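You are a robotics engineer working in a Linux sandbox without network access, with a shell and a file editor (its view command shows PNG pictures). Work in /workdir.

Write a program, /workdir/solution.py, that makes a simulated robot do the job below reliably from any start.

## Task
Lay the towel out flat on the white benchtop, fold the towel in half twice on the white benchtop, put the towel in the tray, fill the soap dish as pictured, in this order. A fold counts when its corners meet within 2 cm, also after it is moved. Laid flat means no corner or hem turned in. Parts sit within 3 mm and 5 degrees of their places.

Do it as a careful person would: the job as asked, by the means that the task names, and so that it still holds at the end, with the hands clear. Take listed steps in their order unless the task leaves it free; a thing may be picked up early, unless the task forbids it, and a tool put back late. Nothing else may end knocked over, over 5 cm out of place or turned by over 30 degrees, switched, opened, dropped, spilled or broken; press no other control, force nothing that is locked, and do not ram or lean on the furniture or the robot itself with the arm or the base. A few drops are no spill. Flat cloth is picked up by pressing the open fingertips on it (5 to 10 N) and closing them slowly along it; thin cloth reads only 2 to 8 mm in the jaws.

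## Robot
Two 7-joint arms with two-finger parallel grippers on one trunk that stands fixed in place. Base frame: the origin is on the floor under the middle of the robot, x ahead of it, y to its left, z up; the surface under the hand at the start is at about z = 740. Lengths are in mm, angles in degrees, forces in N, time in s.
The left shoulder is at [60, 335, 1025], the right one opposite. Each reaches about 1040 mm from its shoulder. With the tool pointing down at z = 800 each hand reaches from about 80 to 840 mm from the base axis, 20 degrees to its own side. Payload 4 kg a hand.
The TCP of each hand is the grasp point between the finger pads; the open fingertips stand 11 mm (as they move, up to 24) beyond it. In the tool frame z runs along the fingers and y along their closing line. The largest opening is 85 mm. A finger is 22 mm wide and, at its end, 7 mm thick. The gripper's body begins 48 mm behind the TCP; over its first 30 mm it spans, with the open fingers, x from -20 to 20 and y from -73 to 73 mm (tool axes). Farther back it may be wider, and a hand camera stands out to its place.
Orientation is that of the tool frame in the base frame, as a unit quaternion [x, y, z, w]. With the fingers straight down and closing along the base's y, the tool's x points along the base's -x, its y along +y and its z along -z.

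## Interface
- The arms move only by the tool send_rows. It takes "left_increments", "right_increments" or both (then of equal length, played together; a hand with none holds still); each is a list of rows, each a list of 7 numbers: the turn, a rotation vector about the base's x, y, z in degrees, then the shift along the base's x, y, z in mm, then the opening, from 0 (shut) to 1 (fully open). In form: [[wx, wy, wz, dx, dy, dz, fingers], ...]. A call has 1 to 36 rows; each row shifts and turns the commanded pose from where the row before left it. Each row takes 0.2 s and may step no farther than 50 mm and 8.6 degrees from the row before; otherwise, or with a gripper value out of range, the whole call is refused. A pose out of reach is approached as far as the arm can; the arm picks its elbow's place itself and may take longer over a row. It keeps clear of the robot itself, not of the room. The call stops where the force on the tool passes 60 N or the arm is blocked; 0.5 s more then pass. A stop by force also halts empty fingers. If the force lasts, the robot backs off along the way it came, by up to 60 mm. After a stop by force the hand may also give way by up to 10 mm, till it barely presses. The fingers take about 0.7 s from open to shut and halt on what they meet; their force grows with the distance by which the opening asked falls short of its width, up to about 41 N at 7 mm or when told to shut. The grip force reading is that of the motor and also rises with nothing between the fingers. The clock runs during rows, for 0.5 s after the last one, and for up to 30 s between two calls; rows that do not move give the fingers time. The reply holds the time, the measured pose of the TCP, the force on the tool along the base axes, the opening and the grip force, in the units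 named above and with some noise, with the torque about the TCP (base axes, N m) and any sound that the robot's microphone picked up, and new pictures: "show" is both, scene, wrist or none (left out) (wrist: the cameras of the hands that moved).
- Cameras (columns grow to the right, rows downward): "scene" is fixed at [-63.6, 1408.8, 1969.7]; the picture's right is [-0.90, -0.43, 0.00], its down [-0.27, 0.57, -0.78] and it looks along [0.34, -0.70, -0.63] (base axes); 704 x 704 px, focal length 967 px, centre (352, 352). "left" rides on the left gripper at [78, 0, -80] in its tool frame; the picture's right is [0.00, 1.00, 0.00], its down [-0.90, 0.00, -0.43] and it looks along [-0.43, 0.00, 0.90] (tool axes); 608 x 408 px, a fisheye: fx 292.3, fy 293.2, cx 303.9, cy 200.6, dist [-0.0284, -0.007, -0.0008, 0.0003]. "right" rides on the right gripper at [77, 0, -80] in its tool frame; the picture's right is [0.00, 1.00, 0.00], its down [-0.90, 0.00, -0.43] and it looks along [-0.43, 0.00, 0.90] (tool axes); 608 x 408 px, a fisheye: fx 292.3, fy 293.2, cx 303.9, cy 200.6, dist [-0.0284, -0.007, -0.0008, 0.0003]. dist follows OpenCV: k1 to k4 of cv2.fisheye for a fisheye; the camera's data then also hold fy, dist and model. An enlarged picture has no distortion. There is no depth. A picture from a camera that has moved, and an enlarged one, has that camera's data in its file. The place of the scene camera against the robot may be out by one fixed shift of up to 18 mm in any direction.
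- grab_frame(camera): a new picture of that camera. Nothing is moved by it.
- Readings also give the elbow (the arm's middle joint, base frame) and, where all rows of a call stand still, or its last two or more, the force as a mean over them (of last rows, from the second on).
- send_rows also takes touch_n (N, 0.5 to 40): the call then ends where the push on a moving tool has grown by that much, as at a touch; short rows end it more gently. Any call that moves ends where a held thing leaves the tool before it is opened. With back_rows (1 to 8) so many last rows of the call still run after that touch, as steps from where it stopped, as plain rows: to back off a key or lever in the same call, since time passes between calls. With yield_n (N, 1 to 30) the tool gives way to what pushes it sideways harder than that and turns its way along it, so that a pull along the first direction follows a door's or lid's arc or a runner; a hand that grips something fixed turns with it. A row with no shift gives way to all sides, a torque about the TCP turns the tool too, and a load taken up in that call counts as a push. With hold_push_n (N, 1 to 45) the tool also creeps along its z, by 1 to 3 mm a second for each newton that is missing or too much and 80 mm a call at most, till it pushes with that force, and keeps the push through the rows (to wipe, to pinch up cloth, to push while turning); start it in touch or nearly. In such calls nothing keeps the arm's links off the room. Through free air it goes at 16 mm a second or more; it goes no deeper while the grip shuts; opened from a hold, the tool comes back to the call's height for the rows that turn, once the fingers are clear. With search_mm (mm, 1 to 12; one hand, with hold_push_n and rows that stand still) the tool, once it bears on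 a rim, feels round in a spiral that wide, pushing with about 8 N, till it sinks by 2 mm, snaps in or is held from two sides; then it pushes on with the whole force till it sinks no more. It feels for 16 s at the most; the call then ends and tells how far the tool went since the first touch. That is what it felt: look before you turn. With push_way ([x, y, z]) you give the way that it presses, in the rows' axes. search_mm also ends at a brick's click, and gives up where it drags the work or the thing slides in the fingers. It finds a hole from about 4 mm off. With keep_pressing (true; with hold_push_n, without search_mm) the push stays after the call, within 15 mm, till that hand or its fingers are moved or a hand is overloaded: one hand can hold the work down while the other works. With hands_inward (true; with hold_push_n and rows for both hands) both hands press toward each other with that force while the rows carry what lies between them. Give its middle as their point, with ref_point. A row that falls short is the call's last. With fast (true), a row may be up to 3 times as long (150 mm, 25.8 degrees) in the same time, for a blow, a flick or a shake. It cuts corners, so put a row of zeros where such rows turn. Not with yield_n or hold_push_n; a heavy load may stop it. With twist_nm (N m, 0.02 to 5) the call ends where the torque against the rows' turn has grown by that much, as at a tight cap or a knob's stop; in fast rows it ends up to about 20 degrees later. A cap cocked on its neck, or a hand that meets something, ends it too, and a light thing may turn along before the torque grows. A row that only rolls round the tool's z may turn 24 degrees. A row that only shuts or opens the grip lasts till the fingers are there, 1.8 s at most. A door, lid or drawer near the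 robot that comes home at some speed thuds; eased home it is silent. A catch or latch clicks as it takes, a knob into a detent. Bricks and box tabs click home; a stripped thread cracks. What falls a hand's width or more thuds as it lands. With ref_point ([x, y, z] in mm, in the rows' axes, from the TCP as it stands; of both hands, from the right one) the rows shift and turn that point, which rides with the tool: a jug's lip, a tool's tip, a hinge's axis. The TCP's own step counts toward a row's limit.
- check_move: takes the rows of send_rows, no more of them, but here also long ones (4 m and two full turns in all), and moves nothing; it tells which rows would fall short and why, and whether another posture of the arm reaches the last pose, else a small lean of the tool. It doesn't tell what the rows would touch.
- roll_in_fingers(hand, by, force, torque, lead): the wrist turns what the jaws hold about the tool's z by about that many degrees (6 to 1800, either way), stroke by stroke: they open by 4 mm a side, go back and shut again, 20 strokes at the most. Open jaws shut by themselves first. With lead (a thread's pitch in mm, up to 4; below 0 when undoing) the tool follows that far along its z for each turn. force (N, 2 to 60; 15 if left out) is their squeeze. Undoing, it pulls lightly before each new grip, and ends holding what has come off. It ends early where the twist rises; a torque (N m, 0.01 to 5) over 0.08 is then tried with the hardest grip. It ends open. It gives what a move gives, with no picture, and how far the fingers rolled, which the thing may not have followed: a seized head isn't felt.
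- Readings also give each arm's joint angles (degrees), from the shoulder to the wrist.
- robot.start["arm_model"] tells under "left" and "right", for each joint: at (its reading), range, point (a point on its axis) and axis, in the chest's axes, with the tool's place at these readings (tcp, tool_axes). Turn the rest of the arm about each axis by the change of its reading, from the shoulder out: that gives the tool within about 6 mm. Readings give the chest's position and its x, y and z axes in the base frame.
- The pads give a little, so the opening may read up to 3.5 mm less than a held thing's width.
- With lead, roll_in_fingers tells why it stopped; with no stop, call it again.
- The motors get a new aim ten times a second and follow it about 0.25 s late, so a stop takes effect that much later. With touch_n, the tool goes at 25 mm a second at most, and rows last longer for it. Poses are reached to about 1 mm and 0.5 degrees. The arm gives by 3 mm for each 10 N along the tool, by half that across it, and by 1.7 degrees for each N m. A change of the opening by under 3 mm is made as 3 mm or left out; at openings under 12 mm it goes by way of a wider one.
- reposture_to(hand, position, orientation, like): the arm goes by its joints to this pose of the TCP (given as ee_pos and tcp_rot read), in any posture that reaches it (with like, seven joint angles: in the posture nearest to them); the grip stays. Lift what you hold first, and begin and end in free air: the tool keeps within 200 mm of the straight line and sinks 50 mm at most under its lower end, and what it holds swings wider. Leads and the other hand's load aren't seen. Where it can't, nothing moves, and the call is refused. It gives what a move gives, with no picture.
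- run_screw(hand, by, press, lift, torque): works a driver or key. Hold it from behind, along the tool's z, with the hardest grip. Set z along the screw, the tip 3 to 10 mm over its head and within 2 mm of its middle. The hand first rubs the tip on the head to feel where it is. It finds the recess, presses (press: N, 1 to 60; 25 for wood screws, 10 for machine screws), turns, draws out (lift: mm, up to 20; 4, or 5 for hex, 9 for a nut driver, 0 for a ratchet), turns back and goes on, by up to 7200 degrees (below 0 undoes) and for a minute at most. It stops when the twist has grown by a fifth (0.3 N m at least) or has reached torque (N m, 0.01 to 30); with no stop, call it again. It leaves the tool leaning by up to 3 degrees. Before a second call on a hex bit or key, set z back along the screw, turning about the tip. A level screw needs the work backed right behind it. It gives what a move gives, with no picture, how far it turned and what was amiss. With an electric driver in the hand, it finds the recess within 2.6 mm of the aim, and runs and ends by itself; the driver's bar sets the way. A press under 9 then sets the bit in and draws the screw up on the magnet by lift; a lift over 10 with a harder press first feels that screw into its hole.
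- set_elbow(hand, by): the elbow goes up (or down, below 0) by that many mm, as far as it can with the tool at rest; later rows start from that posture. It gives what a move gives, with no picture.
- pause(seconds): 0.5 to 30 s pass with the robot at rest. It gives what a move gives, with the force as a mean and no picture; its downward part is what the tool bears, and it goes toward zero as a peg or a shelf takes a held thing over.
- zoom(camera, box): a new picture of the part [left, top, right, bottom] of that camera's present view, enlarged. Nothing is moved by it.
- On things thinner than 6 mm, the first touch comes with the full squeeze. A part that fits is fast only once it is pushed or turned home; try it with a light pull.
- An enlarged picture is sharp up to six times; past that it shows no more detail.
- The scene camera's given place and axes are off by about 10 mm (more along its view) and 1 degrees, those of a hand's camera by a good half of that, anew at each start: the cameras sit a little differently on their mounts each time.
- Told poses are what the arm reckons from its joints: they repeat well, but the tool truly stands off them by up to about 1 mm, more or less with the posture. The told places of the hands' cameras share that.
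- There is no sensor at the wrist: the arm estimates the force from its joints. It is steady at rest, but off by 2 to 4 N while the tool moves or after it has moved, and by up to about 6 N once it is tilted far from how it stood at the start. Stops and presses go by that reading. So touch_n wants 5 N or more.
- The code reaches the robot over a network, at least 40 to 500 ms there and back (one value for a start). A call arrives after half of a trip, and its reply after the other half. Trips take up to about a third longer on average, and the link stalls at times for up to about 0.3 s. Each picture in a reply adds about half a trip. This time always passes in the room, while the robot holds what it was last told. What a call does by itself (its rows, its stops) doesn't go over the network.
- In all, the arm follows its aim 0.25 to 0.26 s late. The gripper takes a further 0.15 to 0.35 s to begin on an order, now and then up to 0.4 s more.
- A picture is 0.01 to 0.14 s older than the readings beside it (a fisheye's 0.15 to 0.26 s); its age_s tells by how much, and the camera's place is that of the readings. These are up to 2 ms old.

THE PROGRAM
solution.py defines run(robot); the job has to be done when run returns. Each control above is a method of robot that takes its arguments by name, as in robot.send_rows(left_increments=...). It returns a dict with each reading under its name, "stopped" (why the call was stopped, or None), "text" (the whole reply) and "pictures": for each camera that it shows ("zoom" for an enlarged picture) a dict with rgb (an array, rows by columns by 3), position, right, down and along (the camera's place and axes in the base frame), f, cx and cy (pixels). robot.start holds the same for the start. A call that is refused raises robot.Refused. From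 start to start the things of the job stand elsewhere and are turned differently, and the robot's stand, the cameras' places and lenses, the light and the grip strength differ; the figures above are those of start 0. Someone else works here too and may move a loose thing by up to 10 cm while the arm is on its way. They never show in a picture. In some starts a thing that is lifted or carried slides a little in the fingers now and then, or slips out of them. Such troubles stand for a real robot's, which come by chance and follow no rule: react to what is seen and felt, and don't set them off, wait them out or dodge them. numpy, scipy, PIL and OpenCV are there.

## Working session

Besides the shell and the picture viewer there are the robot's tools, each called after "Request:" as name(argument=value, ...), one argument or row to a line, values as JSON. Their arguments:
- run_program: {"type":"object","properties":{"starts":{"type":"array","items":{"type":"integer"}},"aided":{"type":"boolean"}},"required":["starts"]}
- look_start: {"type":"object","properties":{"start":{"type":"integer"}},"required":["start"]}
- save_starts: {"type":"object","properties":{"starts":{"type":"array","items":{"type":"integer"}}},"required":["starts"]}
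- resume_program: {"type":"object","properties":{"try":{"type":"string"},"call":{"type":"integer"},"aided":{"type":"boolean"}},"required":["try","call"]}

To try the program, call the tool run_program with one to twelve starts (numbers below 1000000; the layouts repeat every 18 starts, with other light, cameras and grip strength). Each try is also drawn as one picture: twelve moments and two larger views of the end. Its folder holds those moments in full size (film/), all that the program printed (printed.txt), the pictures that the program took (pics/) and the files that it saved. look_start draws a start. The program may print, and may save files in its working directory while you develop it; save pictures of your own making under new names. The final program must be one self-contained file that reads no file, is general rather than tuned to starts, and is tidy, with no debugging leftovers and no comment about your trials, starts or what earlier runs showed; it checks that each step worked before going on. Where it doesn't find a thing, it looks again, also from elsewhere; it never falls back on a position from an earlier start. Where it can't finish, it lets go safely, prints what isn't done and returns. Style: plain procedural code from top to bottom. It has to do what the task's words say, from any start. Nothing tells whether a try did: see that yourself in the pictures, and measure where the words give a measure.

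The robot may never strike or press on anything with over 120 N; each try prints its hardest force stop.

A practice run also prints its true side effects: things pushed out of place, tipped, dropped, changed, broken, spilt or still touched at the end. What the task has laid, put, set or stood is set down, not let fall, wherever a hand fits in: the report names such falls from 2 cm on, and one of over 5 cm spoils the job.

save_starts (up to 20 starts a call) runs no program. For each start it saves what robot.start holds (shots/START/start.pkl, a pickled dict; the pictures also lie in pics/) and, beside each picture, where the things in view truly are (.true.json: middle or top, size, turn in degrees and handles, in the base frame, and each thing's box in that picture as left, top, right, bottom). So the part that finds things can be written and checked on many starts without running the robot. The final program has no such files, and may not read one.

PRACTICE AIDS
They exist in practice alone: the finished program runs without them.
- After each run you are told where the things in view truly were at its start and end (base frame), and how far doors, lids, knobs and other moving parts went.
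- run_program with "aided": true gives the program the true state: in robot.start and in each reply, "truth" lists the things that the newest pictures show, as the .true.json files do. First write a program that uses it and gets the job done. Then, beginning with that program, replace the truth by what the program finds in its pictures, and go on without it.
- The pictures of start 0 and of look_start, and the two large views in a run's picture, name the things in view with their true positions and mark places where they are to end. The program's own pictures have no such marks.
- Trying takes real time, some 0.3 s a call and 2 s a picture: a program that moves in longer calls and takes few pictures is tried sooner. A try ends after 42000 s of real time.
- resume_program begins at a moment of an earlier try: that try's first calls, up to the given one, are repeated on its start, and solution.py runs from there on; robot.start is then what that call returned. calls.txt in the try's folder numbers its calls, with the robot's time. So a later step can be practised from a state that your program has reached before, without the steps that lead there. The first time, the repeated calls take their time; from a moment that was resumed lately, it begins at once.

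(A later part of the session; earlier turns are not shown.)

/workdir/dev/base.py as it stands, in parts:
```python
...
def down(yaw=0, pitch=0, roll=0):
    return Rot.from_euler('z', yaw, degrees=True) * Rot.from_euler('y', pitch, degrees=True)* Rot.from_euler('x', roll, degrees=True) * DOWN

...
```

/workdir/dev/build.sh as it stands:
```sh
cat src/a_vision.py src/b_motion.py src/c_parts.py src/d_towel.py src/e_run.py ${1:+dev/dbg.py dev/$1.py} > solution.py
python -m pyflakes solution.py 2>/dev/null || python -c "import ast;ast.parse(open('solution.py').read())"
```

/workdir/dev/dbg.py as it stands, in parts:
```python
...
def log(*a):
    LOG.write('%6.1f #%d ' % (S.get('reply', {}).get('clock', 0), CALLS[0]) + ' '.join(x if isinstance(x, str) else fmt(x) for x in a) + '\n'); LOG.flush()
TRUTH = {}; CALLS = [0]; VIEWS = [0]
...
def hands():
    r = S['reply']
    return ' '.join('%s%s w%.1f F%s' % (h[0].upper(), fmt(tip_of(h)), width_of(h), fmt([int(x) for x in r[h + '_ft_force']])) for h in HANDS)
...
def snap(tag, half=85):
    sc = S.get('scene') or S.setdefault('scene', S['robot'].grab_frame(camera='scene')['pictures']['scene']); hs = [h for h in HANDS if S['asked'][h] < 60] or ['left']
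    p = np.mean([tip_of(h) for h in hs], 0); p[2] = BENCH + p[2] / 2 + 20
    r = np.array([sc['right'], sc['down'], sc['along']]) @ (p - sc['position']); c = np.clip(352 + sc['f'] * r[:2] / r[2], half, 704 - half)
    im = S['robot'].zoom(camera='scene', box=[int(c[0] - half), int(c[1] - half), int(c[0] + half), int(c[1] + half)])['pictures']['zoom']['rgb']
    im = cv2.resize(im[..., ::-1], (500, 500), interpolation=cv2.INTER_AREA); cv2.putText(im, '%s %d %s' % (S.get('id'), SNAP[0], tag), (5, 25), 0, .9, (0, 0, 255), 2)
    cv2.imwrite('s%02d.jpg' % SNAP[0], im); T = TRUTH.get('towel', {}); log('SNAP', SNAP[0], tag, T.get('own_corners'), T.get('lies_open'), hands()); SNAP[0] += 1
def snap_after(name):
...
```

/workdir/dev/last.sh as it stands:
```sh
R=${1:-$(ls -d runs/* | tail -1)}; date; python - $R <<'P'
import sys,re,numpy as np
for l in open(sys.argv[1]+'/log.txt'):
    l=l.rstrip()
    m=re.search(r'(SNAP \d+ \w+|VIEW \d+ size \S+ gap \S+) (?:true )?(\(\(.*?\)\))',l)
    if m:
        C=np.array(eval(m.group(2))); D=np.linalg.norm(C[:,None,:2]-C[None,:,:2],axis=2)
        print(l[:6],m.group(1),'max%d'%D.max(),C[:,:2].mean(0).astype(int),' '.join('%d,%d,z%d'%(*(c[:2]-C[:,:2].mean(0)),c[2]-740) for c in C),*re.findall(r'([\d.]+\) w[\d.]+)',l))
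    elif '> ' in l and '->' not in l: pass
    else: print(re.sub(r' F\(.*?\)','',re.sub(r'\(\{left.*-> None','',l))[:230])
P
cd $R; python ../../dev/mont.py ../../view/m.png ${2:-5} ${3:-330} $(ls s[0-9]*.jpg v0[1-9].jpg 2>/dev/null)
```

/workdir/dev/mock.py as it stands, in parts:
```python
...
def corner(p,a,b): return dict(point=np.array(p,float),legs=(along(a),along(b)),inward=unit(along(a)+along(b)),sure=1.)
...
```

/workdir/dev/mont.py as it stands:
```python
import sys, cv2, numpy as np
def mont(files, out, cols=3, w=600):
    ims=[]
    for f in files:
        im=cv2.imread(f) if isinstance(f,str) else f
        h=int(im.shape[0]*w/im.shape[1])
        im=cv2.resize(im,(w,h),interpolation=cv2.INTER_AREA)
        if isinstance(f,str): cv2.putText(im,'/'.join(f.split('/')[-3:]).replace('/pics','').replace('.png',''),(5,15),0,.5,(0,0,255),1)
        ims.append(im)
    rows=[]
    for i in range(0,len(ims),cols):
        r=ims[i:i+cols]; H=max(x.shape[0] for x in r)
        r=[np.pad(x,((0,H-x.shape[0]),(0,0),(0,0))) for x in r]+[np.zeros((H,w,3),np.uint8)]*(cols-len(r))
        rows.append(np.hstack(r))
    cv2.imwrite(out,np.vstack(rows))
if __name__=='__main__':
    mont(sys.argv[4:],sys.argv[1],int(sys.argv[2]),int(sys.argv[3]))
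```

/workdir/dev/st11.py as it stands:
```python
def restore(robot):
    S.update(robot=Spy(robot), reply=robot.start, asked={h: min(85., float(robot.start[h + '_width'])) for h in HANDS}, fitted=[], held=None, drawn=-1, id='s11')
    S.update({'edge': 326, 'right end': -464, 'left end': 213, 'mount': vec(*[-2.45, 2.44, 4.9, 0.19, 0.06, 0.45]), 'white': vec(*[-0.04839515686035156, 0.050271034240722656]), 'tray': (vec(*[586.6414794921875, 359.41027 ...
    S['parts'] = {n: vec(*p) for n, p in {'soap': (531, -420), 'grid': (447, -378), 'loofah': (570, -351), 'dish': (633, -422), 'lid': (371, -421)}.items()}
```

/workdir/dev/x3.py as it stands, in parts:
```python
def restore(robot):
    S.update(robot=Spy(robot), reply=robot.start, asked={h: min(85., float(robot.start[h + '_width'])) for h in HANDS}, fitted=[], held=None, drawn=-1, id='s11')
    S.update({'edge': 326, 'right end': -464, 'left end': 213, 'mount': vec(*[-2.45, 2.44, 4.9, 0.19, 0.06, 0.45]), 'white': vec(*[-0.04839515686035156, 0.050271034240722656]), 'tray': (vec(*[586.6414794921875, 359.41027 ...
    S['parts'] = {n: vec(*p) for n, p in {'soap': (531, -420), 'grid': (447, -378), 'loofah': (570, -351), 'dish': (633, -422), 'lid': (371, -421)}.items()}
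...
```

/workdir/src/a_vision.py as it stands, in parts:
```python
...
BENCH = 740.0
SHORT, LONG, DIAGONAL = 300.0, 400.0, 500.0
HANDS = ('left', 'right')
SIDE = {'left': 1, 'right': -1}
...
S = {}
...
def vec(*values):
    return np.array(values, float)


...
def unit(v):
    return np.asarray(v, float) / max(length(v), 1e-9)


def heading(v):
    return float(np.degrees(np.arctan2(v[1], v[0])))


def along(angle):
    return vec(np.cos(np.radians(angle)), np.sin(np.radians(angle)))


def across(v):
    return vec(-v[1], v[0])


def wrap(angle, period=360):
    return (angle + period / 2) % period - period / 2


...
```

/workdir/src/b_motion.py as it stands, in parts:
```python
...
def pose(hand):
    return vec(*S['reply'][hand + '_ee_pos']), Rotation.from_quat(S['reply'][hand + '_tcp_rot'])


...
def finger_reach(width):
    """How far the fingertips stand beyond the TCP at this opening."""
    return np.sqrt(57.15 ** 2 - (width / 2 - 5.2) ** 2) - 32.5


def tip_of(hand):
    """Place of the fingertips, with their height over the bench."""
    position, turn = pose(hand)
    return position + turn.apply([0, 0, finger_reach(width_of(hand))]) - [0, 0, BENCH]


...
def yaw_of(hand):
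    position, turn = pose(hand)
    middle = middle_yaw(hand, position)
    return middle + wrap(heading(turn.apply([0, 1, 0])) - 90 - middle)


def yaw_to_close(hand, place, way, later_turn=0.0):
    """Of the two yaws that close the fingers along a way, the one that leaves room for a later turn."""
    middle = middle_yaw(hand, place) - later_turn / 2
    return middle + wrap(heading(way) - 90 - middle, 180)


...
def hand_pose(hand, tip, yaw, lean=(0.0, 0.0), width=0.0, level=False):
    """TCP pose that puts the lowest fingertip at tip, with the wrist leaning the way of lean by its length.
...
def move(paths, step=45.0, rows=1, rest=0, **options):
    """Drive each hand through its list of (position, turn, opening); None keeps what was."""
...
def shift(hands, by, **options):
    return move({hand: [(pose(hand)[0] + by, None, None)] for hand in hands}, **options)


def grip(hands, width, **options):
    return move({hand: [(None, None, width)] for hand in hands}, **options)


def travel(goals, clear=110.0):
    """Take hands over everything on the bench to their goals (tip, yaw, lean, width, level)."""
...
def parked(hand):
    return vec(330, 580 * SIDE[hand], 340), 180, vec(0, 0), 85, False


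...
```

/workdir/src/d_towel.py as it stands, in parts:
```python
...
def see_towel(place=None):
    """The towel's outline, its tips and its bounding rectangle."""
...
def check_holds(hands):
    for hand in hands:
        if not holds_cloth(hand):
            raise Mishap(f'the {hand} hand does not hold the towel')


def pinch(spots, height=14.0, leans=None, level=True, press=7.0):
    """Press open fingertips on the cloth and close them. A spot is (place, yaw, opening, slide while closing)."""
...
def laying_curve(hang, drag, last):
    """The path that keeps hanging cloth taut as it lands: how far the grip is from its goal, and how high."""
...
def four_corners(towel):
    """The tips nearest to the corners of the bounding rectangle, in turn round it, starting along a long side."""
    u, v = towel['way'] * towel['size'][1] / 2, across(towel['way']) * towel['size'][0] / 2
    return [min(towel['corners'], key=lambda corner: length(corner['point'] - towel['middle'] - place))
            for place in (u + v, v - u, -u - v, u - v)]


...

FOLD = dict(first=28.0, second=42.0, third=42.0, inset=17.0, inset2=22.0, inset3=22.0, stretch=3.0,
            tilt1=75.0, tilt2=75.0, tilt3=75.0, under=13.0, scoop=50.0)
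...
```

View /workdir/view/m.png

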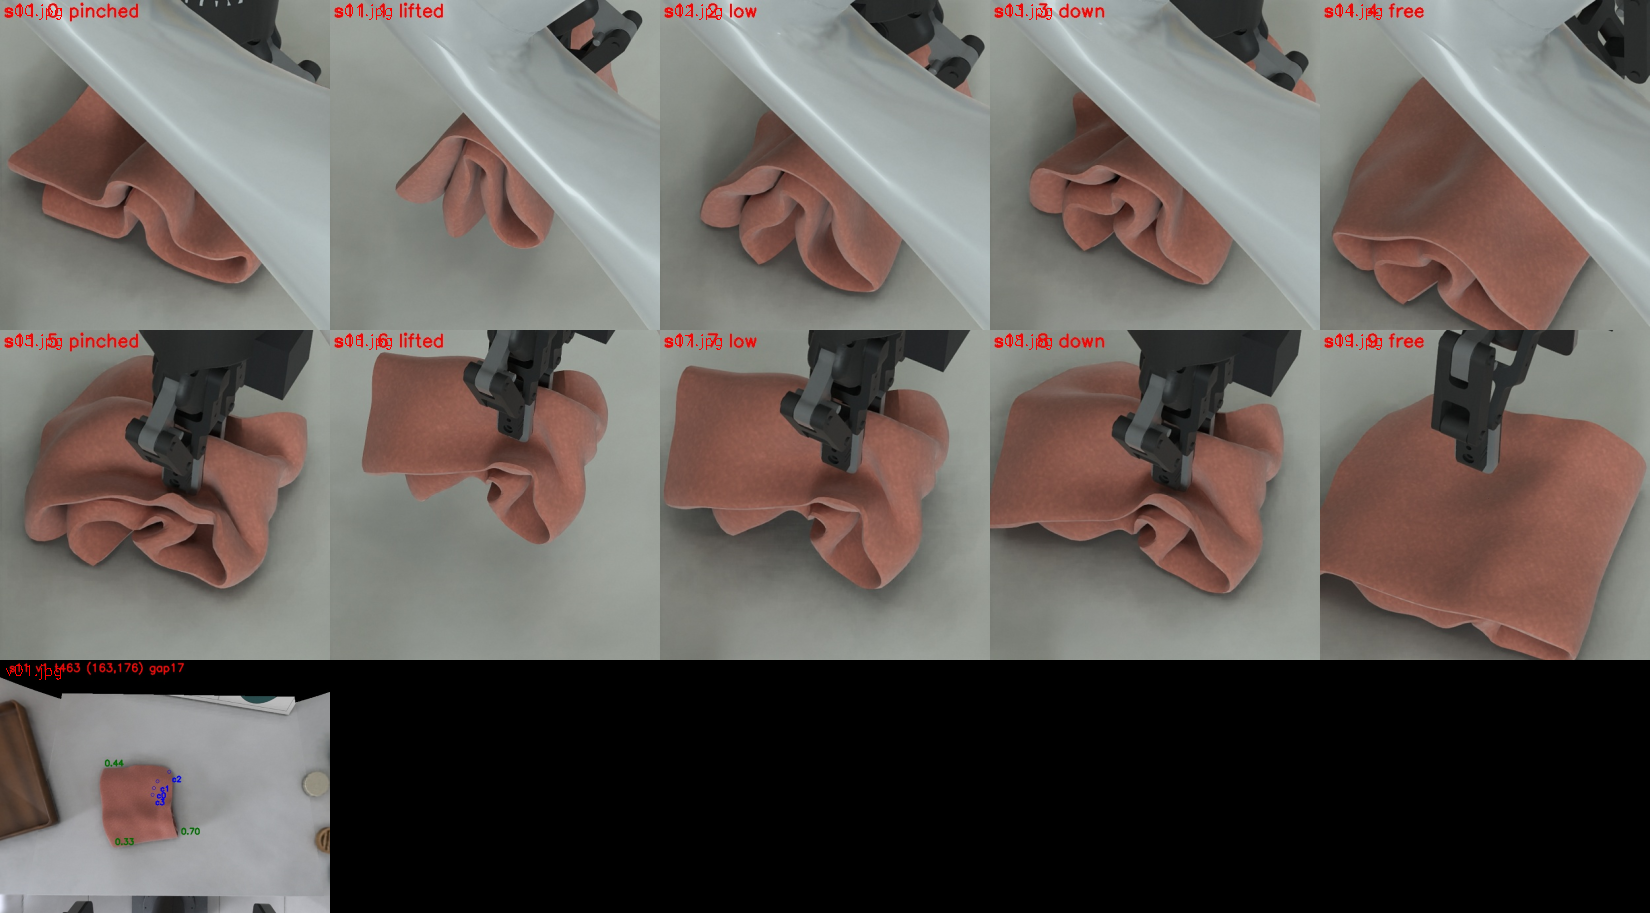

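```bash
cd /workdir; cat > dev/x3b.py <<'E'
H = 'right'
def tell(tag):
    T = S['robot'].zoom(camera='scene', box=[200, 200, 500, 500]); log('SNAP 0', tag, TRUTH['towel']['own_corners'], hands())
def jaws(hand, first, last, press, slide=(0, 0)):
    here = pose(hand)[0]
    move({hand: [(here + [*np.multiply(slide, abs(w - first) / 2), finger_reach(w) - finger_reach(first)], None, w) for w in np.linspace(first, last, 15)[1:]]},
         rest=2, hold_push_n=press, push_way=[0, 0, -1])
def relay(place, way, width, draw, press=7):
    yaw = yaw_to_close(H, place, way)
    travel({H: (vec(*place, 30), yaw, vec(0, 0), width, True)}, clear=70)
    shift([H], vec(0, 0, -34), step=5, touch_n=6)
    log('touch', hands())
    jaws(H, width, 0, press); snap('pinched', 50)
    turn = pose(H)[1]; to = lambda back, h: (vec(*(place - draw * back), BENCH + h + 24), None, None)
    move({H: [to(10, 60), to(60, 130), to(150, 220)]}, 25); snap('lifted', 70)
    move({H: [to(*p) for p in laying_curve(150, 15, 40)[:-3]]}, 20); snap('landing', 60)
    move({H: [to(*p) for p in laying_curve(150, 15, 40)[-3:]]}, 20); snap('low', 50)
    shift([H], vec(0, 0, -45), step=5, touch_n=6); snap('down', 50)
    jaws(H, 8, width, 5); tell('opened')
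    shift([H], vec(0, 0, 110), step=20); snap('free', 50)
def run(robot):
    restore(robot)
    try:
        t = see_towel(); m, w = t['middle'], t['way'] * np.sign(t['way'][0]); v = -across(w)
        relay(m + w * (t['size'][1] / 2 - 48) + v * (t['size'][0] / 2 - 10 - 38), v, 76, unit(w + 0.7 * v))
        see_towel()
    except Exception as e:
        log(repr(e), hands(), S['reply']['left_joint angles'], S['reply']['right_joint angles']); print(repr(e))
E
cat dev/st11.py dev/x3b.py > dev/x3.py; sh dev/build.sh x3
```

```text
(no output)
```

Request:
resume_program(
  try="013_start11",
  call=162,
  aided=true,
)

```text
start 11: the program ran to its end; ended at 424 s after 23 calls; force stops 0; side effects: none; picture: runs/022_start11/film.png
truly, at the start (base frame, mm): towel middle [555.0, 72.0, 761.0], its own corners [[643.0, 117.0, 743.0], [581.0, -25.0, 743.0], [592.0, -16.0, 764.0], [519.0, 190.0, 743.0]], 28% lying open; white benchtop top [700.0, 60.0, 740.0], turned -90.0 degrees; wash tray top [580.0, 362.0, 746.0], turned -74.0 degrees; soap dish middle [647.0, -149.0, 765.0], turned -49.0 degrees; drain grid middle [446.0, -382.0, 746.0], turned 83.0 degrees; loofah pad middle [646.0, -265.0, 745.0], turned -111.0 degrees; round soap middle [506.0, -307.0, 748.0], turned 96.0 degrees; dish lid middle [531.0, -204.0, 754.0], turned -37.0 degrees; tray middle [580.0, 362.0, 754.0], turned -74.0 degrees
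truly, at the end (base frame, mm): towel middle [484.0, 17.0, 759.0], its own corners [[566.0, -25.0, 747.0], [574.0, -37.0, 751.0], [581.0, -39.0, 758.0], [553.0, -13.0, 745.0]], 23% lying open; white benchtop top [700.0, 60.0, 740.0], turned -90.0 degrees; wash tray top [580.0, 362.0, 746.0], turned -74.0 degrees; soap dish middle [635.0, -422.0, 765.0], turned -50.0 degrees; drain grid middle [446.0, -382.0, 746.0], turned 83.0 degrees; loofah pad middle [571.0, -350.0, 745.0], turned -110.0 degrees; round soap middle [532.0, -422.0, 748.0], turned 96.0 degrees; dish lid middle [372.0, -422.0, 754.0], turned -37.0 degrees
```

```bash
cd /workdir; sh dev/last.sh "" 4 380
```

```text
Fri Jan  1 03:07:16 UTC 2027
 384.5 VIEW 0 size (157,212) gap 8.7 max25 [570 -50] 2,5,z3 7,1,z7 6,-4,z11 -17,-2,z3
 390.9 #4 touch L(329,581,340) w84.8 R(539,-7.2,13.9) w76.5
 396.1 SNAP 0 pinched max25 [571 -13] 0,6,z3 8,2,z6 8,-3,z8 -15,-4,z2 340) w84.8 12.3) w18.0
 400.7 SNAP 1 lifted max26 [445  67] 0,6,z206 8,1,z209 9,-5,z211 -17,-2,z194 340) w84.8 215) w17.6
 405.1 SNAP 2 landing max27 [539   6] 0,6,z55 8,1,z58 9,-5,z60 -17,-1,z42 340) w84.8 63.3) w17.6
 407.4 SNAP 3 low max26 [569 -14] 0,5,z31 8,1,z34 9,-5,z36 -16,-2,z18 340) w84.8 39.9) w17.6
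 410.3 SNAP 4 down max26 [571 -15] 0,6,z11 8,2,z14 9,-3,z16 -17,-5,z3 340) w84.8 20.0) w17.6
 416.7 SNAP 0 opened max33 [571 -21] -2,3,z13 7,-4,z23 13,-3,z31 -19,4,z5 340) w84.8 15.2) w76.5
 419.4 SNAP 5 free max38 [568 -28] -2,3,z7 5,-8,z11 12,-10,z18 -15,15,z5 340) w84.8 124) w76.5
 422.7 VIEW 1 size (155,211) gap 22.4 max38 [568 -28] -2,3,z7 5,-8,z11 12,-10,z18 -15,15,z5
```

View /workdir/view/m.png

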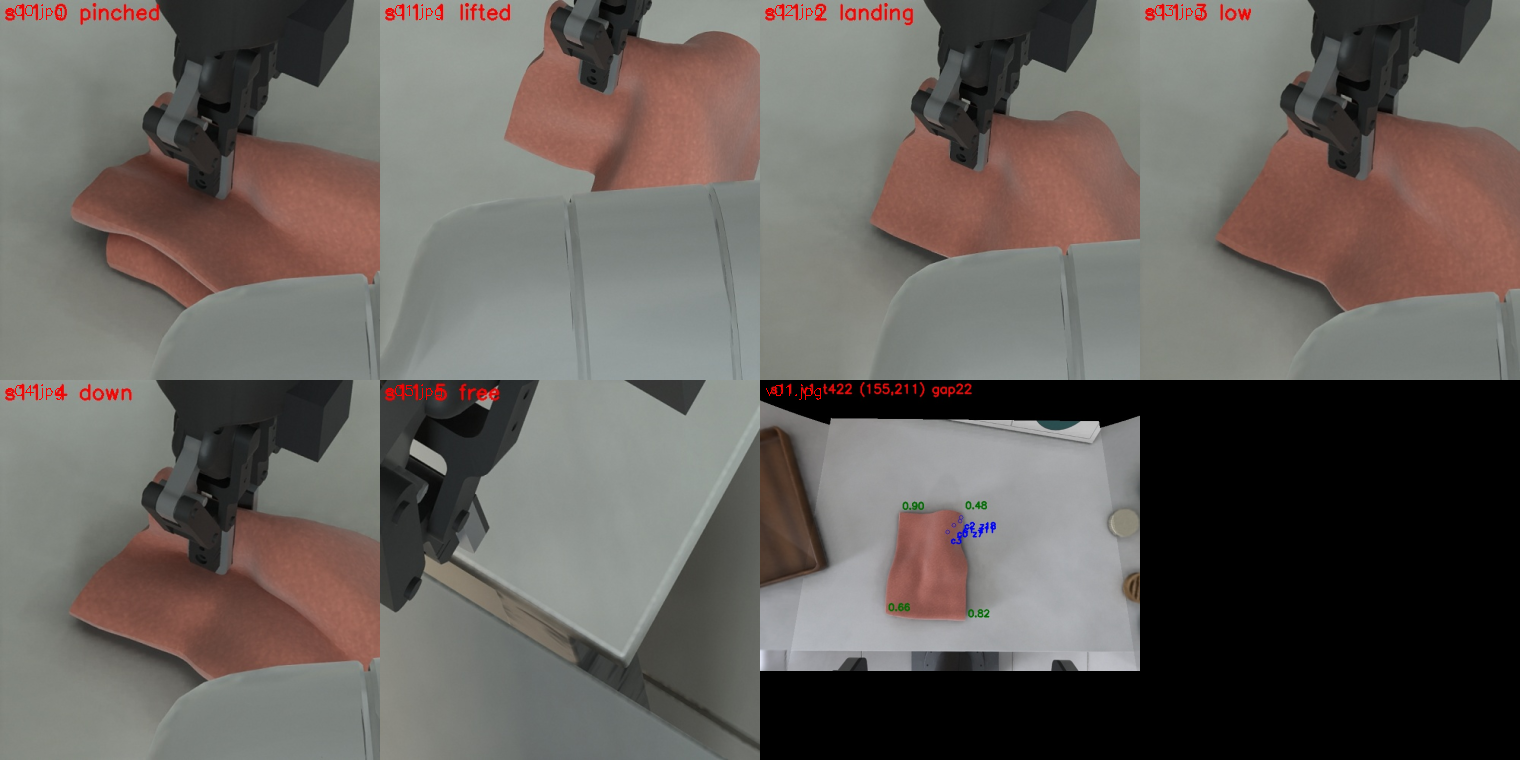

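```bash
cd /workdir; python - <<'E'
s=open('src/d_towel.py').read()
i=s.index("FOLD = dict(")
s=s[:i]+'''FOLD = dict(first=28.0, second=42.0, third=76.0, inset=17.0, inset2=22.0, stretch=3.0, tilt=80.0, last=40.0)


def crease_pose(point, way, yaw, tilt, lean):
    """TCP pose with the shut fingertips at point. The wrist leads along way by tilt and leans across it by lean."""
    turn = (Rotation.from_rotvec(vec(*across(way), 0) * tilt, degrees=True)
            * Rotation.from_rotvec(vec(*way, 0) * -lean, degrees=True)
            * Rotation.from_euler('yz', [180, heading(way) + yaw], degrees=True))
    return point + [0, 0, BENCH] - turn.apply([0, 0, finger_reach(0)]), turn


def take_crease(way, stretch=0.0):
    """Note how the hands hold a crease that is to be drawn along way. Gives the crease's middle."""
    middle = (tip_of('left') + tip_of('right'))[:2] / 2
    S['crease'] = {}
    for hand in HANDS:
        aside = (tip_of(hand)[:2] - middle) @ across(way)
        yaw = 90 + 180 * round(wrap(yaw_of(hand) - heading(way) - 90) / 180)
        lean = np.degrees(np.arcsin(pose(hand)[1].apply([0, 0, -1])[:2] @ across(way)))
        S['crease'][hand] = aside + np.sign(aside) * stretch / 2, yaw, lean
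    return middle


def carry_crease(stations, step=30.0):
    """Move both hands with the crease they hold. A station is its middle, height, way and tilt."""
    move({hand: [(*crease_pose(vec(*(place + across(way) * aside), height), way, yaw, tilt, lean), None)
                 for place, height, way, tilt in stations] for hand, (aside, yaw, lean) in S['crease'].items()}, step)
    check_holds(HANDS)


def lay_crease(end, way, hang, drag, last, tilt):
    """Lay down what hangs from the crease, drawing it along way till the crease lies at end, and let go.

    The wrists lead by tilt as the cloth lands: then its layers bend little, and do not shift on each other.
    """
    carry_crease([(end - way * (hang + drag), hang + 50, way, tilt)], 30)
    carry_crease([(end - way * back, height, way, tilt * np.interp(height, (20, 110), (0.5, 1)))
                  for back, height in laying_curve(hang, drag, last)], 25)
    grip(HANDS, 26, rows=3, rest=1)
    move({hand: [(pose(hand)[0] + vec(*(way * 18), 10), None, None), (pose(hand)[0] + vec(*(way * 30), 90), None, 42)]
          for hand in HANDS}, 20)


def line_ends(towel, through, way, inset):
    """Where a line through the towel comes within inset of its outline, by hand; way points to the left hand."""
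    steps = np.arange(0, 260.0)
    return {hand: through + SIDE[hand] * way * (max(s for s in steps if cv2.pointPolygonTest(
        towel['outline'], tuple(map(float, through + SIDE[hand] * way * s)), False) > 0 or s == 0) - inset)
            for hand in HANDS}


def fold_lengthwise(towel):
    """Pinch both ends of the long middle line, so that the halves hang together, and lay them down."""
    a, b, c, d = (corner['point'] for corner in four_corners(towel))
    line = unit(a + d - b - c) * np.sign((a + d - b - c)[1])
    places = line_ends(towel, (a + b + c + d) / 4, line, FOLD['inset'])
    pinch({hand: (places[hand], yaw_to_close(hand, places[hand], across(line), 90 - heading(line)), FOLD['first'], vec(0, 0))
           for hand in HANDS})
    middle = take_crease(across(line))
    carry_crease([(middle, SHORT / 2 + 35, across(line), 0)], 20)
    lay_crease(vec(max(S['edge'] + 35, 370), S['left end'] - 230), vec(-1, 0), SHORT / 2 - 8, 35, 12, 0)


def fold_across(towel):
    """Pinch both sides of the strip's middle, so that its halves hang together, and lay them down."""
    way = towel['way'] * np.sign(towel['way'][1])
    places = line_ends(towel, towel['middle'], -across(way), FOLD['inset2'])
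    pinch({hand: (places[hand], 90 + heading(way), FOLD['second'], vec(0, 0)) for hand in HANDS}, 20,
          {'left': across(way) * -7, 'right': across(way) * 30})
    middle = take_crease(way, FOLD['stretch'])
    carry_crease([(middle, LONG / 2 + 30, way, 0)], 25)
    lay_crease(vec(middle[0], 25), vec(0, 1), LONG / 2 - 10, 25, 20, FOLD['tilt'])
    move({'left': [(pose('left')[0] + vec(40, 60, 40), None, None)]})


def sweep(hand, first, last, press, slide):
    """Press on the cloth while the jaws go from one opening to another and the hand slides along."""
    here = pose(hand)[0]
    move({hand: [(here + vec(*slide * share, finger_reach(width) - finger_reach(first)), None, width)
                 for share, width in np.linspace((0, first), (1, last), 15)[1:]]},
         rest=2, hold_push_n=press, push_way=[0, 0, -1])


def put_in_tray(towel):
    """Gather all four layers beside their corners, and lay the towel along the tray."""
    nose = towel['way'] * np.sign(towel['way'][1])
    side, width = -across(nose), FOLD['third']
    ahead = towel['size'][1] / 2 - 42
    place = line_ends(towel, towel['middle'] - nose * ahead, side, 14 + width / 2)['left']
    travel({'right': parked('right')})
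    travel({'left': (vec(*place, 30), heading(nose), vec(0, 0), width, True)}, clear=70)
    shift(['left'], vec(0, 0, -34), step=5, touch_n=6)
    sweep('left', width, 0, 7, vec(0, 0))
    snap('pinched', 60)
    middle, bearing = S['tray']
    nose, side = -along(bearing), along(bearing + 90)
    end = middle - nose * ahead + side * 66
    start, yaw = tip_of('left')[:2], yaw_of('left')

    def station(place, height, yaw, lean=vec(0, 0)):
        return (*hand_pose('left', vec(*place, height), yaw, lean), None)

    way = unit(side - 0.4 * nose)
    move({'left': [station(start, 60, yaw), station(start + vec(-50, 40), 200, yaw),
                   station((start + end) / 2 - (30, 0), 210, (yaw + bearing + 180) / 2),
                   station(end - way * 110, 200, bearing + 180)]}, 25)
    snap('over', 110)
    curve = [station(end - way * back, height + 6, bearing + 180) for back, height in laying_curve(100, 10, 32)]
    move({'left': curve[:3]}, 20); snap('landing', 90)
    move({'left': curve[3:] + [station(end, 38, bearing + 180, side * -12)]}, 20); snap('low', 70)
    shift(['left'], vec(0, 0, -34), step=5, touch_n=6); snap('down', 70)
    sweep('left', 18, width, 4, side * -(width / 2 - 9 + 12)); snap('open', 70)
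    shift(['left'], vec(0, 0, 110), step=20)
'''
open('src/d_towel.py','w').write(s)
E
cat > dev/x3b.py <<'E'
def run(robot):
    restore(robot); S['snap'] = 1
    try:
        fold_across(see_towel())
        put_in_tray(see_towel())
        see_towel(S['tray'][0] - (60, 180))
    except Exception as e:
        log(repr(e), hands(), S['reply']['left_joint angles'], S['reply']['right_joint angles']); print(repr(e))
E
sed -i "s/T.get('lies_open'), hands()); SNAP/T.get('lies_open'), hands(), S['reply']['left_joint angles'], S['reply']['right_joint angles']); SNAP/" dev/dbg.py
cat dev/st11.py dev/x3b.py > dev/x3.py; sh dev/build.sh x3
```

```text
(no output)
```

Request:
resume_program(
  try="013_start11",
  call=140,
  aided=true,
)

```text
start 11: the program ran to its end; ended at 432 s after 43 calls; force stops 0; side effects: none; picture: runs/023_start11/film.png
truly, at the start (base frame, mm): towel middle [555.0, 72.0, 761.0], its own corners [[643.0, 117.0, 743.0], [581.0, -25.0, 743.0], [592.0, -16.0, 764.0], [519.0, 190.0, 743.0]], 28% lying open; white benchtop top [700.0, 60.0, 740.0], turned -90.0 degrees; wash tray top [580.0, 362.0, 746.0], turned -74.0 degrees; soap dish middle [647.0, -149.0, 765.0], turned -49.0 degrees; drain grid middle [446.0, -382.0, 746.0], turned 83.0 degrees; loofah pad middle [646.0, -265.0, 745.0], turned -111.0 degrees; round soap middle [506.0, -307.0, 748.0], turned 96.0 degrees; dish lid middle [531.0, -204.0, 754.0], turned -37.0 degrees; tray middle [580.0, 362.0, 754.0], turned -74.0 degrees
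truly, at the end (base frame, mm): towel middle [600.0, 374.0, 765.0], its own corners [[673.0, 446.0, 759.0], [662.0, 470.0, 754.0], [639.0, 477.0, 752.0], [656.0, 462.0, 762.0]], 23% lying open; white benchtop top [700.0, 60.0, 740.0], turned -90.0 degrees; wash tray top [580.0, 362.0, 746.0], turned -74.0 degrees; soap dish middle [635.0, -422.0, 765.0], turned -50.0 degrees; drain grid middle [446.0, -382.0, 746.0], turned 83.0 degrees; loofah pad middle [571.0, -350.0, 745.0], turned -110.0 degrees; round soap middle [532.0, -422.0, 748.0], turned 96.0 degrees; dish lid middle [372.0, -422.0, 754.0], turned -37.0 degrees; tray middle [580.0, 362.0, 754.0], turned -74.0 degrees
truly, parts that move: gift box left front ear turns from 90 (shut) to 0 (open) degrees: -0 at the start, -0 to -0 on the way, -0 at the end; gift box left side turns from 90 (shut) to 0 (open) degrees: -0 at the start, -0 to -0 on the way, -0 at the end; gift box inner wall turns from 90 (shut) to 0 (open) degrees: 0 at the start, 0 to 0 on the way, 0 at the end; gift box wall top turns from 90 (shut) to 0 (open) degrees: -0 at the start, -0 to -0 on the way, -0 at the end
```

```bash
cd /workdir; sh dev/last.sh "" 4 380; grep SNAP $(ls -d runs/* | tail -1)/log.txt | head -4 | sed 's/.*F(.*) (\(.*\)) (\(.*\))/\1 | \2/'
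```

```text
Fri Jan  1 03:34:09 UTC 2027
 332.5 VIEW 0 size (160,400) gap 14.0 max395 [557 -43] 0,-196,z3 -4,197,z3 2,195,z6 2,-197,z9
 353.7 #7 pinch  L(551,-45.9,6.4) w8.4 R(447,-43.9,9.5) w8.8
 356.5 SNAP 0 carry_crease max29 [565 -49] -6,-9,z39 -3,6,z40 4,15,z48 4,-13,z49 225) w8.4 227) w8.0
 360.7 SNAP 1 carry_crease max34 [ 562 -213] -18,-8,z60 6,4,z57 9,12,z57 3,-7,z81 241) w7.2 241) w6.8
 365.5 SNAP 2 carry_crease max34 [ 571 -157] -17,-9,z13 3,-7,z9 8,13,z6 4,4,z16 20.0) w6.4 21.0) w6.4
 371.9 SNAP 3 lay_crease max34 [ 571 -157] -17,-9,z13 3,-7,z9 8,13,z6 4,4,z16 111) w42.4 110) w42.4
 381.5 VIEW 1 size (160,216) gap 18.0 max34 [ 571 -157] -17,-9,z13 3,-7,z9 8,13,z6 4,4,z16
 398.7 SNAP 4 pinched max31 [ 547 -156] -14,-9,z22 5,-5,z6 9,10,z3 0,5,z13 15.3) w16.4 340) w85.2
 405.7 SNAP 5 over max21 [640 356] 10,-9,z204 3,5,z175 -8,1,z158 -5,1,z190 196) w15.2 340) w85.2
 408.8 SNAP 6 landing max20 [644 390] 10,-9,z97 3,6,z68 -7,1,z50 -5,2,z82 89.0) w15.2 340) w85.2
 412.1 SNAP 7 low max32 [650 467] 12,-13,z49 4,6,z22 -12,8,z12 -4,-1,z36 39.6) w15.2 340) w85.2
 414.6 SNAP 8 down max38 [649 469] 13,-15,z39 4,7,z17 -14,11,z11 -2,-3,z26 29.8) w15.2 340) w85.2
 419.4 SNAP 9 open max47 [657 460] 14,-18,z21 4,6,z15 -18,15,z11 -1,-2,z24 27.6) w77.5 340) w85.2
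 430.4 VIEW 2 size (186,194) gap 22.1 max46 [657 463] 15,-17,z19 4,6,z14 -18,13,z12 -1,-1,z22
29.9,54.5,-19.9,32.6,11.3,99.9,-40.8 | 60.6,13.6,10.0,111,32.7,41.1,-73.5
-9.7,77.6,-70.6,78.7,-22.8,32.3,12.4 | 72.8,49.2,15.5,101,52.4,89.4,-63.5
-12.4,64.3,-40.7,85.3,-7.9,39.0,0.10 | 71.3,63.2,6.7,75.3,39.5,71.8,-78.9
-16.5,54.5,-42.3,85.0,-9.7,48.3,-2.20 | 72.0,57.1,6.3,68.5,37.8,81.6,-71.4
```

View /workdir/view/m.png

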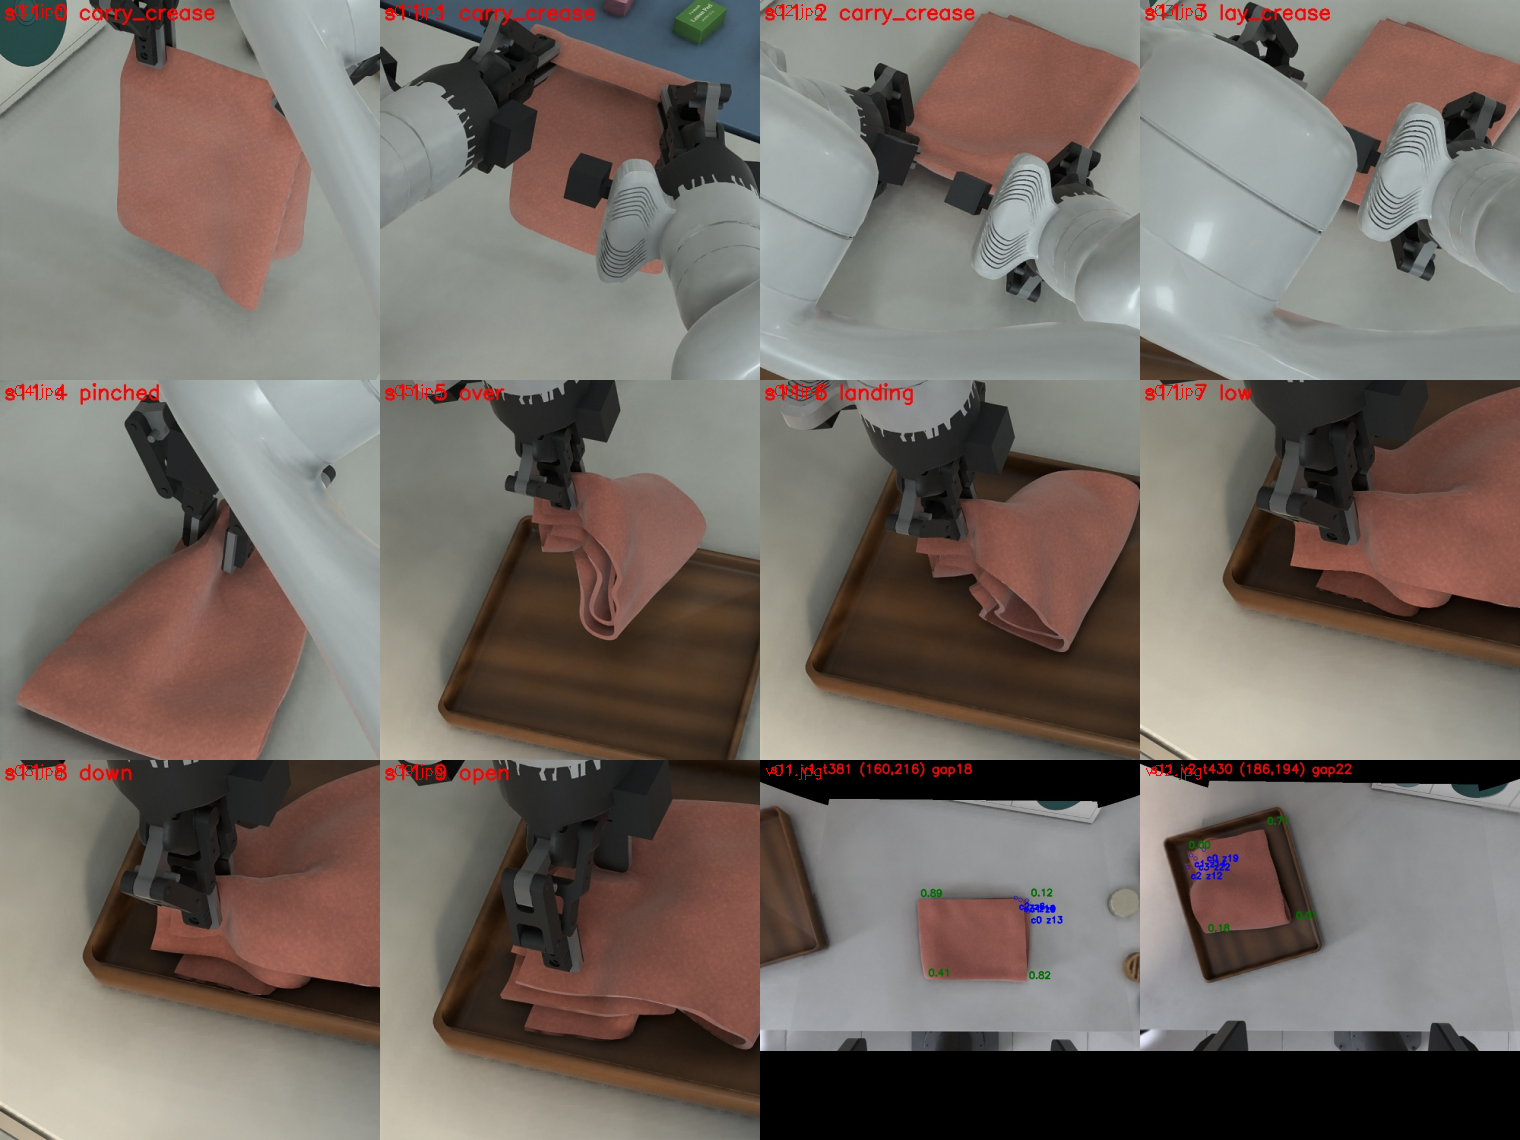

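```bash
cd /workdir; cat > dev/x3b.py <<'E'
def tell(tag):
    T = S['robot'].zoom(camera='scene', box=[200, 200, 500, 500]); log('SNAP 0', tag, TRUTH['towel']['own_corners'], hands())
def over(stations, step):
    move({hand: [(*crease_pose(vec(*(place + across(way) * aside), np.interp(tilt[hand], (0, 65), (height, max(height, 30)))), way, yaw, tilt[hand], lean), None)
                 for place, height, way, tilt in stations] for hand, (aside, yaw, lean) in S['crease'].items()}, step)
def fold_over(towel, ridge=25, width=42, short=50, tilts=dict(left=10, right=65)):
    way = -towel['way'] * np.sign(towel['way'][1])
    sides = line_ends(towel, towel['middle'], -across(way), 22)
    ends = {hand: line_ends(towel, sides[hand], -way, 0) for hand in HANDS}
    pinch({hand: (ends[hand]['left'] + way * ridge, 270 + heading(way), width, way * 16) for hand in HANDS}, 20,
          {'left': across(way) * -28, 'right': across(way) * 9})
    tell('pinched')
    start = take_crease(way, 0)
    end = (ends['left']['right'] + ends['right']['right']) / 2 - way * short
    span = (end - start) @ way
    t = lambda k: {h: k * tilts[h] for h in HANDS}
    over([(start + way * 15, 45, way, t(0)), (start + way * span * .25, 110, way, t(0)), (start + way * span * .55, 160, way, t(.3))], 25); snap('top')
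    over([(end - way * 70, 105, way, t(.8)), (end - way * 15, 45, way, t(1)), (end, 20, way, t(1))], 20); snap('end', 60)
    move({h: [(pose(h)[0] + [0, 0, 14 * np.sin(np.radians(tilts[h]))], None, 38)] for h in HANDS}, rows=5, rest=1); snap('open', 60)
    move({h: [(pose(h)[0] - pose(h)[1].apply([0, 0, 60]) + [0, 0, 15], None, None)] for h in HANDS}, step=12); snap('free', 60)
    move({h: [(pose(h)[0] + vec(-40, 40 * SIDE[h], 60), None, None)] for h in HANDS})
def run(robot):
    restore(robot); S['snap'] = 1
    try:
        fold_over(see_towel())
        see_towel()
    except Exception as e:
        log(repr(e), hands(), S['reply']['left_joint angles'], S['reply']['right_joint angles']); print(repr(e))
E
cat dev/st11.py dev/x3b.py > dev/x3.py; sh dev/build.sh x3
```

```text
(no output)
```

Request:
resume_program(
  try="013_start11",
  call=140,
  aided=true,
)

```text
start 11: the program ran to its end; ended at 375 s after 23 calls; force stops 0; side effects: none; picture: runs/024_start11/film.png
truly, at the start (base frame, mm): towel middle [555.0, 72.0, 761.0], its own corners [[643.0, 117.0, 743.0], [581.0, -25.0, 743.0], [592.0, -16.0, 764.0], [519.0, 190.0, 743.0]], 28% lying open; white benchtop top [700.0, 60.0, 740.0], turned -90.0 degrees; wash tray top [580.0, 362.0, 746.0], turned -74.0 degrees; soap dish middle [647.0, -149.0, 765.0], turned -49.0 degrees; drain grid middle [446.0, -382.0, 746.0], turned 83.0 degrees; loofah pad middle [646.0, -265.0, 745.0], turned -111.0 degrees; round soap middle [506.0, -307.0, 748.0], turned 96.0 degrees; dish lid middle [531.0, -204.0, 754.0], turned -37.0 degrees; tray middle [580.0, 362.0, 754.0], turned -74.0 degrees
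truly, at the end (base frame, mm): towel middle [487.0, -147.0, 752.0], its own corners [[566.0, -236.0, 743.0], [555.0, -221.0, 766.0], [567.0, -234.0, 759.0], [568.0, -237.0, 749.0]], 26% lying open; white benchtop top [700.0, 60.0, 740.0], turned -90.0 degrees; wash tray top [580.0, 362.0, 746.0], turned -74.0 degrees; soap dish middle [635.0, -422.0, 765.0], turned -50.0 degrees; drain grid middle [446.0, -382.0, 746.0], turned 83.0 degrees; loofah pad middle [571.0, -350.0, 745.0], turned -110.0 degrees; round soap middle [532.0, -422.0, 748.0], turned 96.0 degrees; dish lid middle [372.0, -422.0, 754.0], turned -37.0 degrees
```

```bash
cd /workdir; sh dev/last.sh "" 5 320; tail -4 $(ls -d runs/* | tail -1)/calls.txt
```

```text
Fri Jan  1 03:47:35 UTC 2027
 332.5 VIEW 0 size (160,400) gap 13.9 max395 [557 -43] 0,-196,z3 -4,197,z3 2,195,z6 2,-197,z9
 347.8 #7 pinch  L(449,112,9.9) w8.0 R(551,117,5.9) w6.8
 347.8 SNAP 0 pinched max370 [555 -55] 4,-181,z3 -14,187,z2 3,175,z4 6,-182,z9 9.9) w8.0 5.9) w6.8
 351.5 SNAP 0 top max196 [ 555 -142] 4,-95,z3 -15,100,z144 3,90,z153 7,-95,z9 156) w7.2 155) w6.4
 356.0 SNAP 1 end max71 [ 557 -208] 8,-27,z3 -20,35,z30 1,20,z29 10,-28,z9 24.1) w7.6 28.7) w6.0
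 359.1 SNAP 2 open max35 [ 561 -226] 4,-9,z3 -14,17,z53 2,3,z48 6,-10,z9 26.5) w38.0 42.4) w38.4
 362.2 SNAP 3 free max20 [ 564 -232] 2,-4,z3 -9,11,z26 3,-2,z19 4,-5,z9 94.1) w38.0 82.2) w38.4
 373.6 VIEW 1 size (158,206) gap 15.2 max20 [ 564 -232] 2,-4,z3 -9,11,z26 3,-2,z19 4,-5,z9
160 369.8 s send_rows
161 373.6 s send_rows
162 374.0 s grab_frame
163 374.5 s zoom
```

View /workdir/view/m.png

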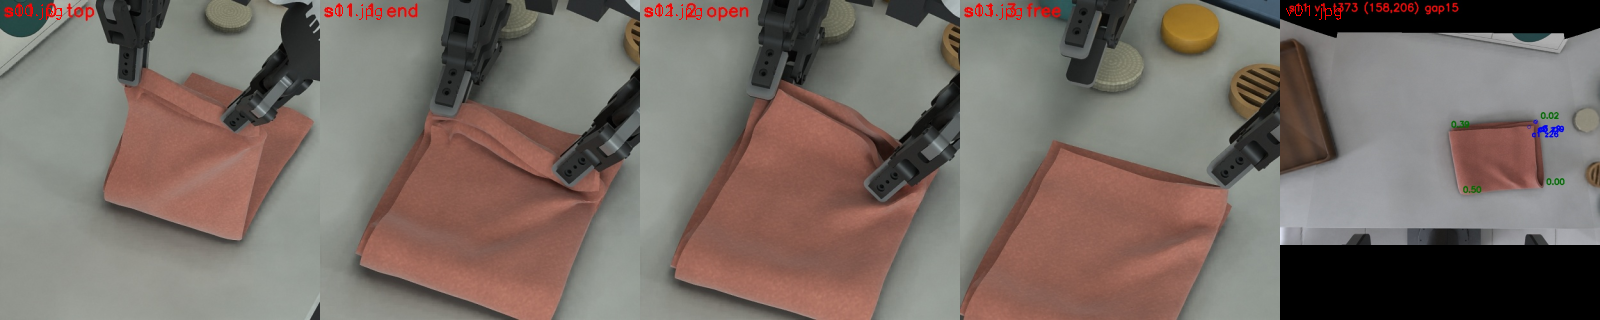

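```bash
cd /workdir; cat > dev/x3b.py <<'E'
H = 'right'
def tell(tag):
    T = S['robot'].zoom(camera='scene', box=[200, 200, 500, 500]); log('SNAP 0', tag, TRUTH['towel']['own_corners'], hands())
def run(robot):
    restore(robot)
    try:
        t = see_towel(); m, w = t['middle'], -t['way'] * np.sign(t['way'][1]); v = across(w)
        tip = m + w * t['size'][1] / 2 + v * t['size'][0] / 2; d = unit(w + v); width = 72
        place = tip - d * (32 + width / 2)
        travel({H: (vec(*place, 34), yaw_to_close(H, place, d), vec(0, 0), width, True)}, clear=70)
        shift([H], vec(0, 0, -38), step=5, touch_n=6); log('touch', hands())
        sweep(H, width, 0, 7, vec(0, 0)); snap('pinched', 55)
        end = tip - d * 41 + vec(-20, 90)
        to = lambda p, h: (vec(*p, BENCH + h + 24), None, None)
        move({H: [to(place - d * 10, 60), to(place - d * 60, 140), to(end - d * 150, 215)]}, 25); snap('lifted', 75)
        curve = [to(end + d * (18 - b), h + 8) for b, h in laying_curve(150, 12, 40)]
        move({H: curve[:4]}, 20); snap('landing', 70)
        move({H: curve[4:]}, 20); snap('low', 60)
        move({H: [to(end + d * 8, 34), to(end, 26)]}, 10)
        shift([H], vec(0, 0, -25), step=5, touch_n=6); snap('down', 55)
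        sweep(H, 18, width, 5, d * -(width / 2 - 9)); snap('open', 55)
        shift([H], vec(0, 0, 110), step=20); tell('free')
        see_towel()
    except Exception as e:
        log(repr(e), hands(), S['reply']['left_joint angles'], S['reply']['right_joint angles']); print(repr(e))
E
cat dev/st11.py dev/x3b.py > dev/x3.py; sh dev/build.sh x3
```

```text
(no output)
```

Request:
resume_program(
  try="024_start11",
  call=161,
  aided=true,
)

```text
start 11: the program ran to its end; ended at 417 s after 24 calls; force stops 0; side effects: none; picture: runs/025_start11/film.png
truly, at the start (base frame, mm): towel middle [555.0, 72.0, 761.0], its own corners [[643.0, 117.0, 743.0], [581.0, -25.0, 743.0], [592.0, -16.0, 764.0], [519.0, 190.0, 743.0]], 28% lying open; white benchtop top [700.0, 60.0, 740.0], turned -90.0 degrees; wash tray top [580.0, 362.0, 746.0], turned -74.0 degrees; soap dish middle [647.0, -149.0, 765.0], turned -49.0 degrees; drain grid middle [446.0, -382.0, 746.0], turned 83.0 degrees; loofah pad middle [646.0, -265.0, 745.0], turned -111.0 degrees; round soap middle [506.0, -307.0, 748.0], turned 96.0 degrees; dish lid middle [531.0, -204.0, 754.0], turned -37.0 degrees; tray middle [580.0, 362.0, 754.0], turned -74.0 degrees
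truly, at the end (base frame, mm): towel middle [457.0, -60.0, 754.0], its own corners [[373.0, -118.0, 743.0], [546.0, -133.0, 758.0], [552.0, -146.0, 753.0], [553.0, -151.0, 746.0]], 29% lying open; white benchtop top [700.0, 60.0, 740.0], turned -90.0 degrees; wash tray top [580.0, 362.0, 746.0], turned -74.0 degrees; soap dish middle [635.0, -422.0, 765.0], turned -50.0 degrees; drain grid middle [446.0, -382.0, 746.0], turned 83.0 degrees; loofah pad middle [571.0, -350.0, 745.0], turned -110.0 degrees; round soap middle [532.0, -422.0, 748.0], turned 96.0 degrees; dish lid middle [372.0, -422.0, 754.0], turned -37.0 degrees
```

```bash
cd /workdir; sh dev/last.sh "" 4 350
```

```text
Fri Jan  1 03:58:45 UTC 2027
 375.7 VIEW 0 size (159,207) gap 15.2 max20 [ 564 -232] 2,-4,z3 -9,11,z26 3,-2,z19 4,-5,z9
 383.0 #4 touch L(330,580,341) w85.2 R(524,-200,13.9) w72.8
 388.9 SNAP 0 pinched max24 [ 541 -210] 4,-5,z2 -11,11,z11 1,0,z11 6,-5,z7 341) w85.2 11.6) w14.0
 393.7 SNAP 1 lifted max102 [413 -62] -19,-69,z5 1,30,z209 10,18,z196 7,19,z180 341) w85.2 211) w13.2
 397.2 SNAP 2 landing max118 [ 467 -109] -81,-29,z4 22,17,z104 31,6,z91 26,6,z74 341) w85.2 106) w13.2
 400.0 SNAP 3 low max142 [ 514 -147] -103,-7,z4 30,9,z46 39,-1,z33 34,0,z14 341) w85.2 47.1) w13.2
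 404.5 SNAP 4 down max137 [ 508 -140] -97,-14,z3 23,14,z10 34,1,z8 39,-2,z3 341) w85.2 11.7) w13.2
 409.2 SNAP 5 open max175 [ 498 -133] -124,14,z3 32,6,z13 44,-7,z7 48,-13,z3 341) w85.2 11.1) w73.2
 412.1 SNAP 0 free max183 [ 506 -137] -133,19,z3 40,4,z18 46,-9,z13 47,-14,z6 341) w85.2 119) w72.4
 415.7 VIEW 1 size (212,214) gap 66.8 max183 [ 506 -137] -133,19,z3 40,4,z18 46,-9,z13 47,-14,z6
```

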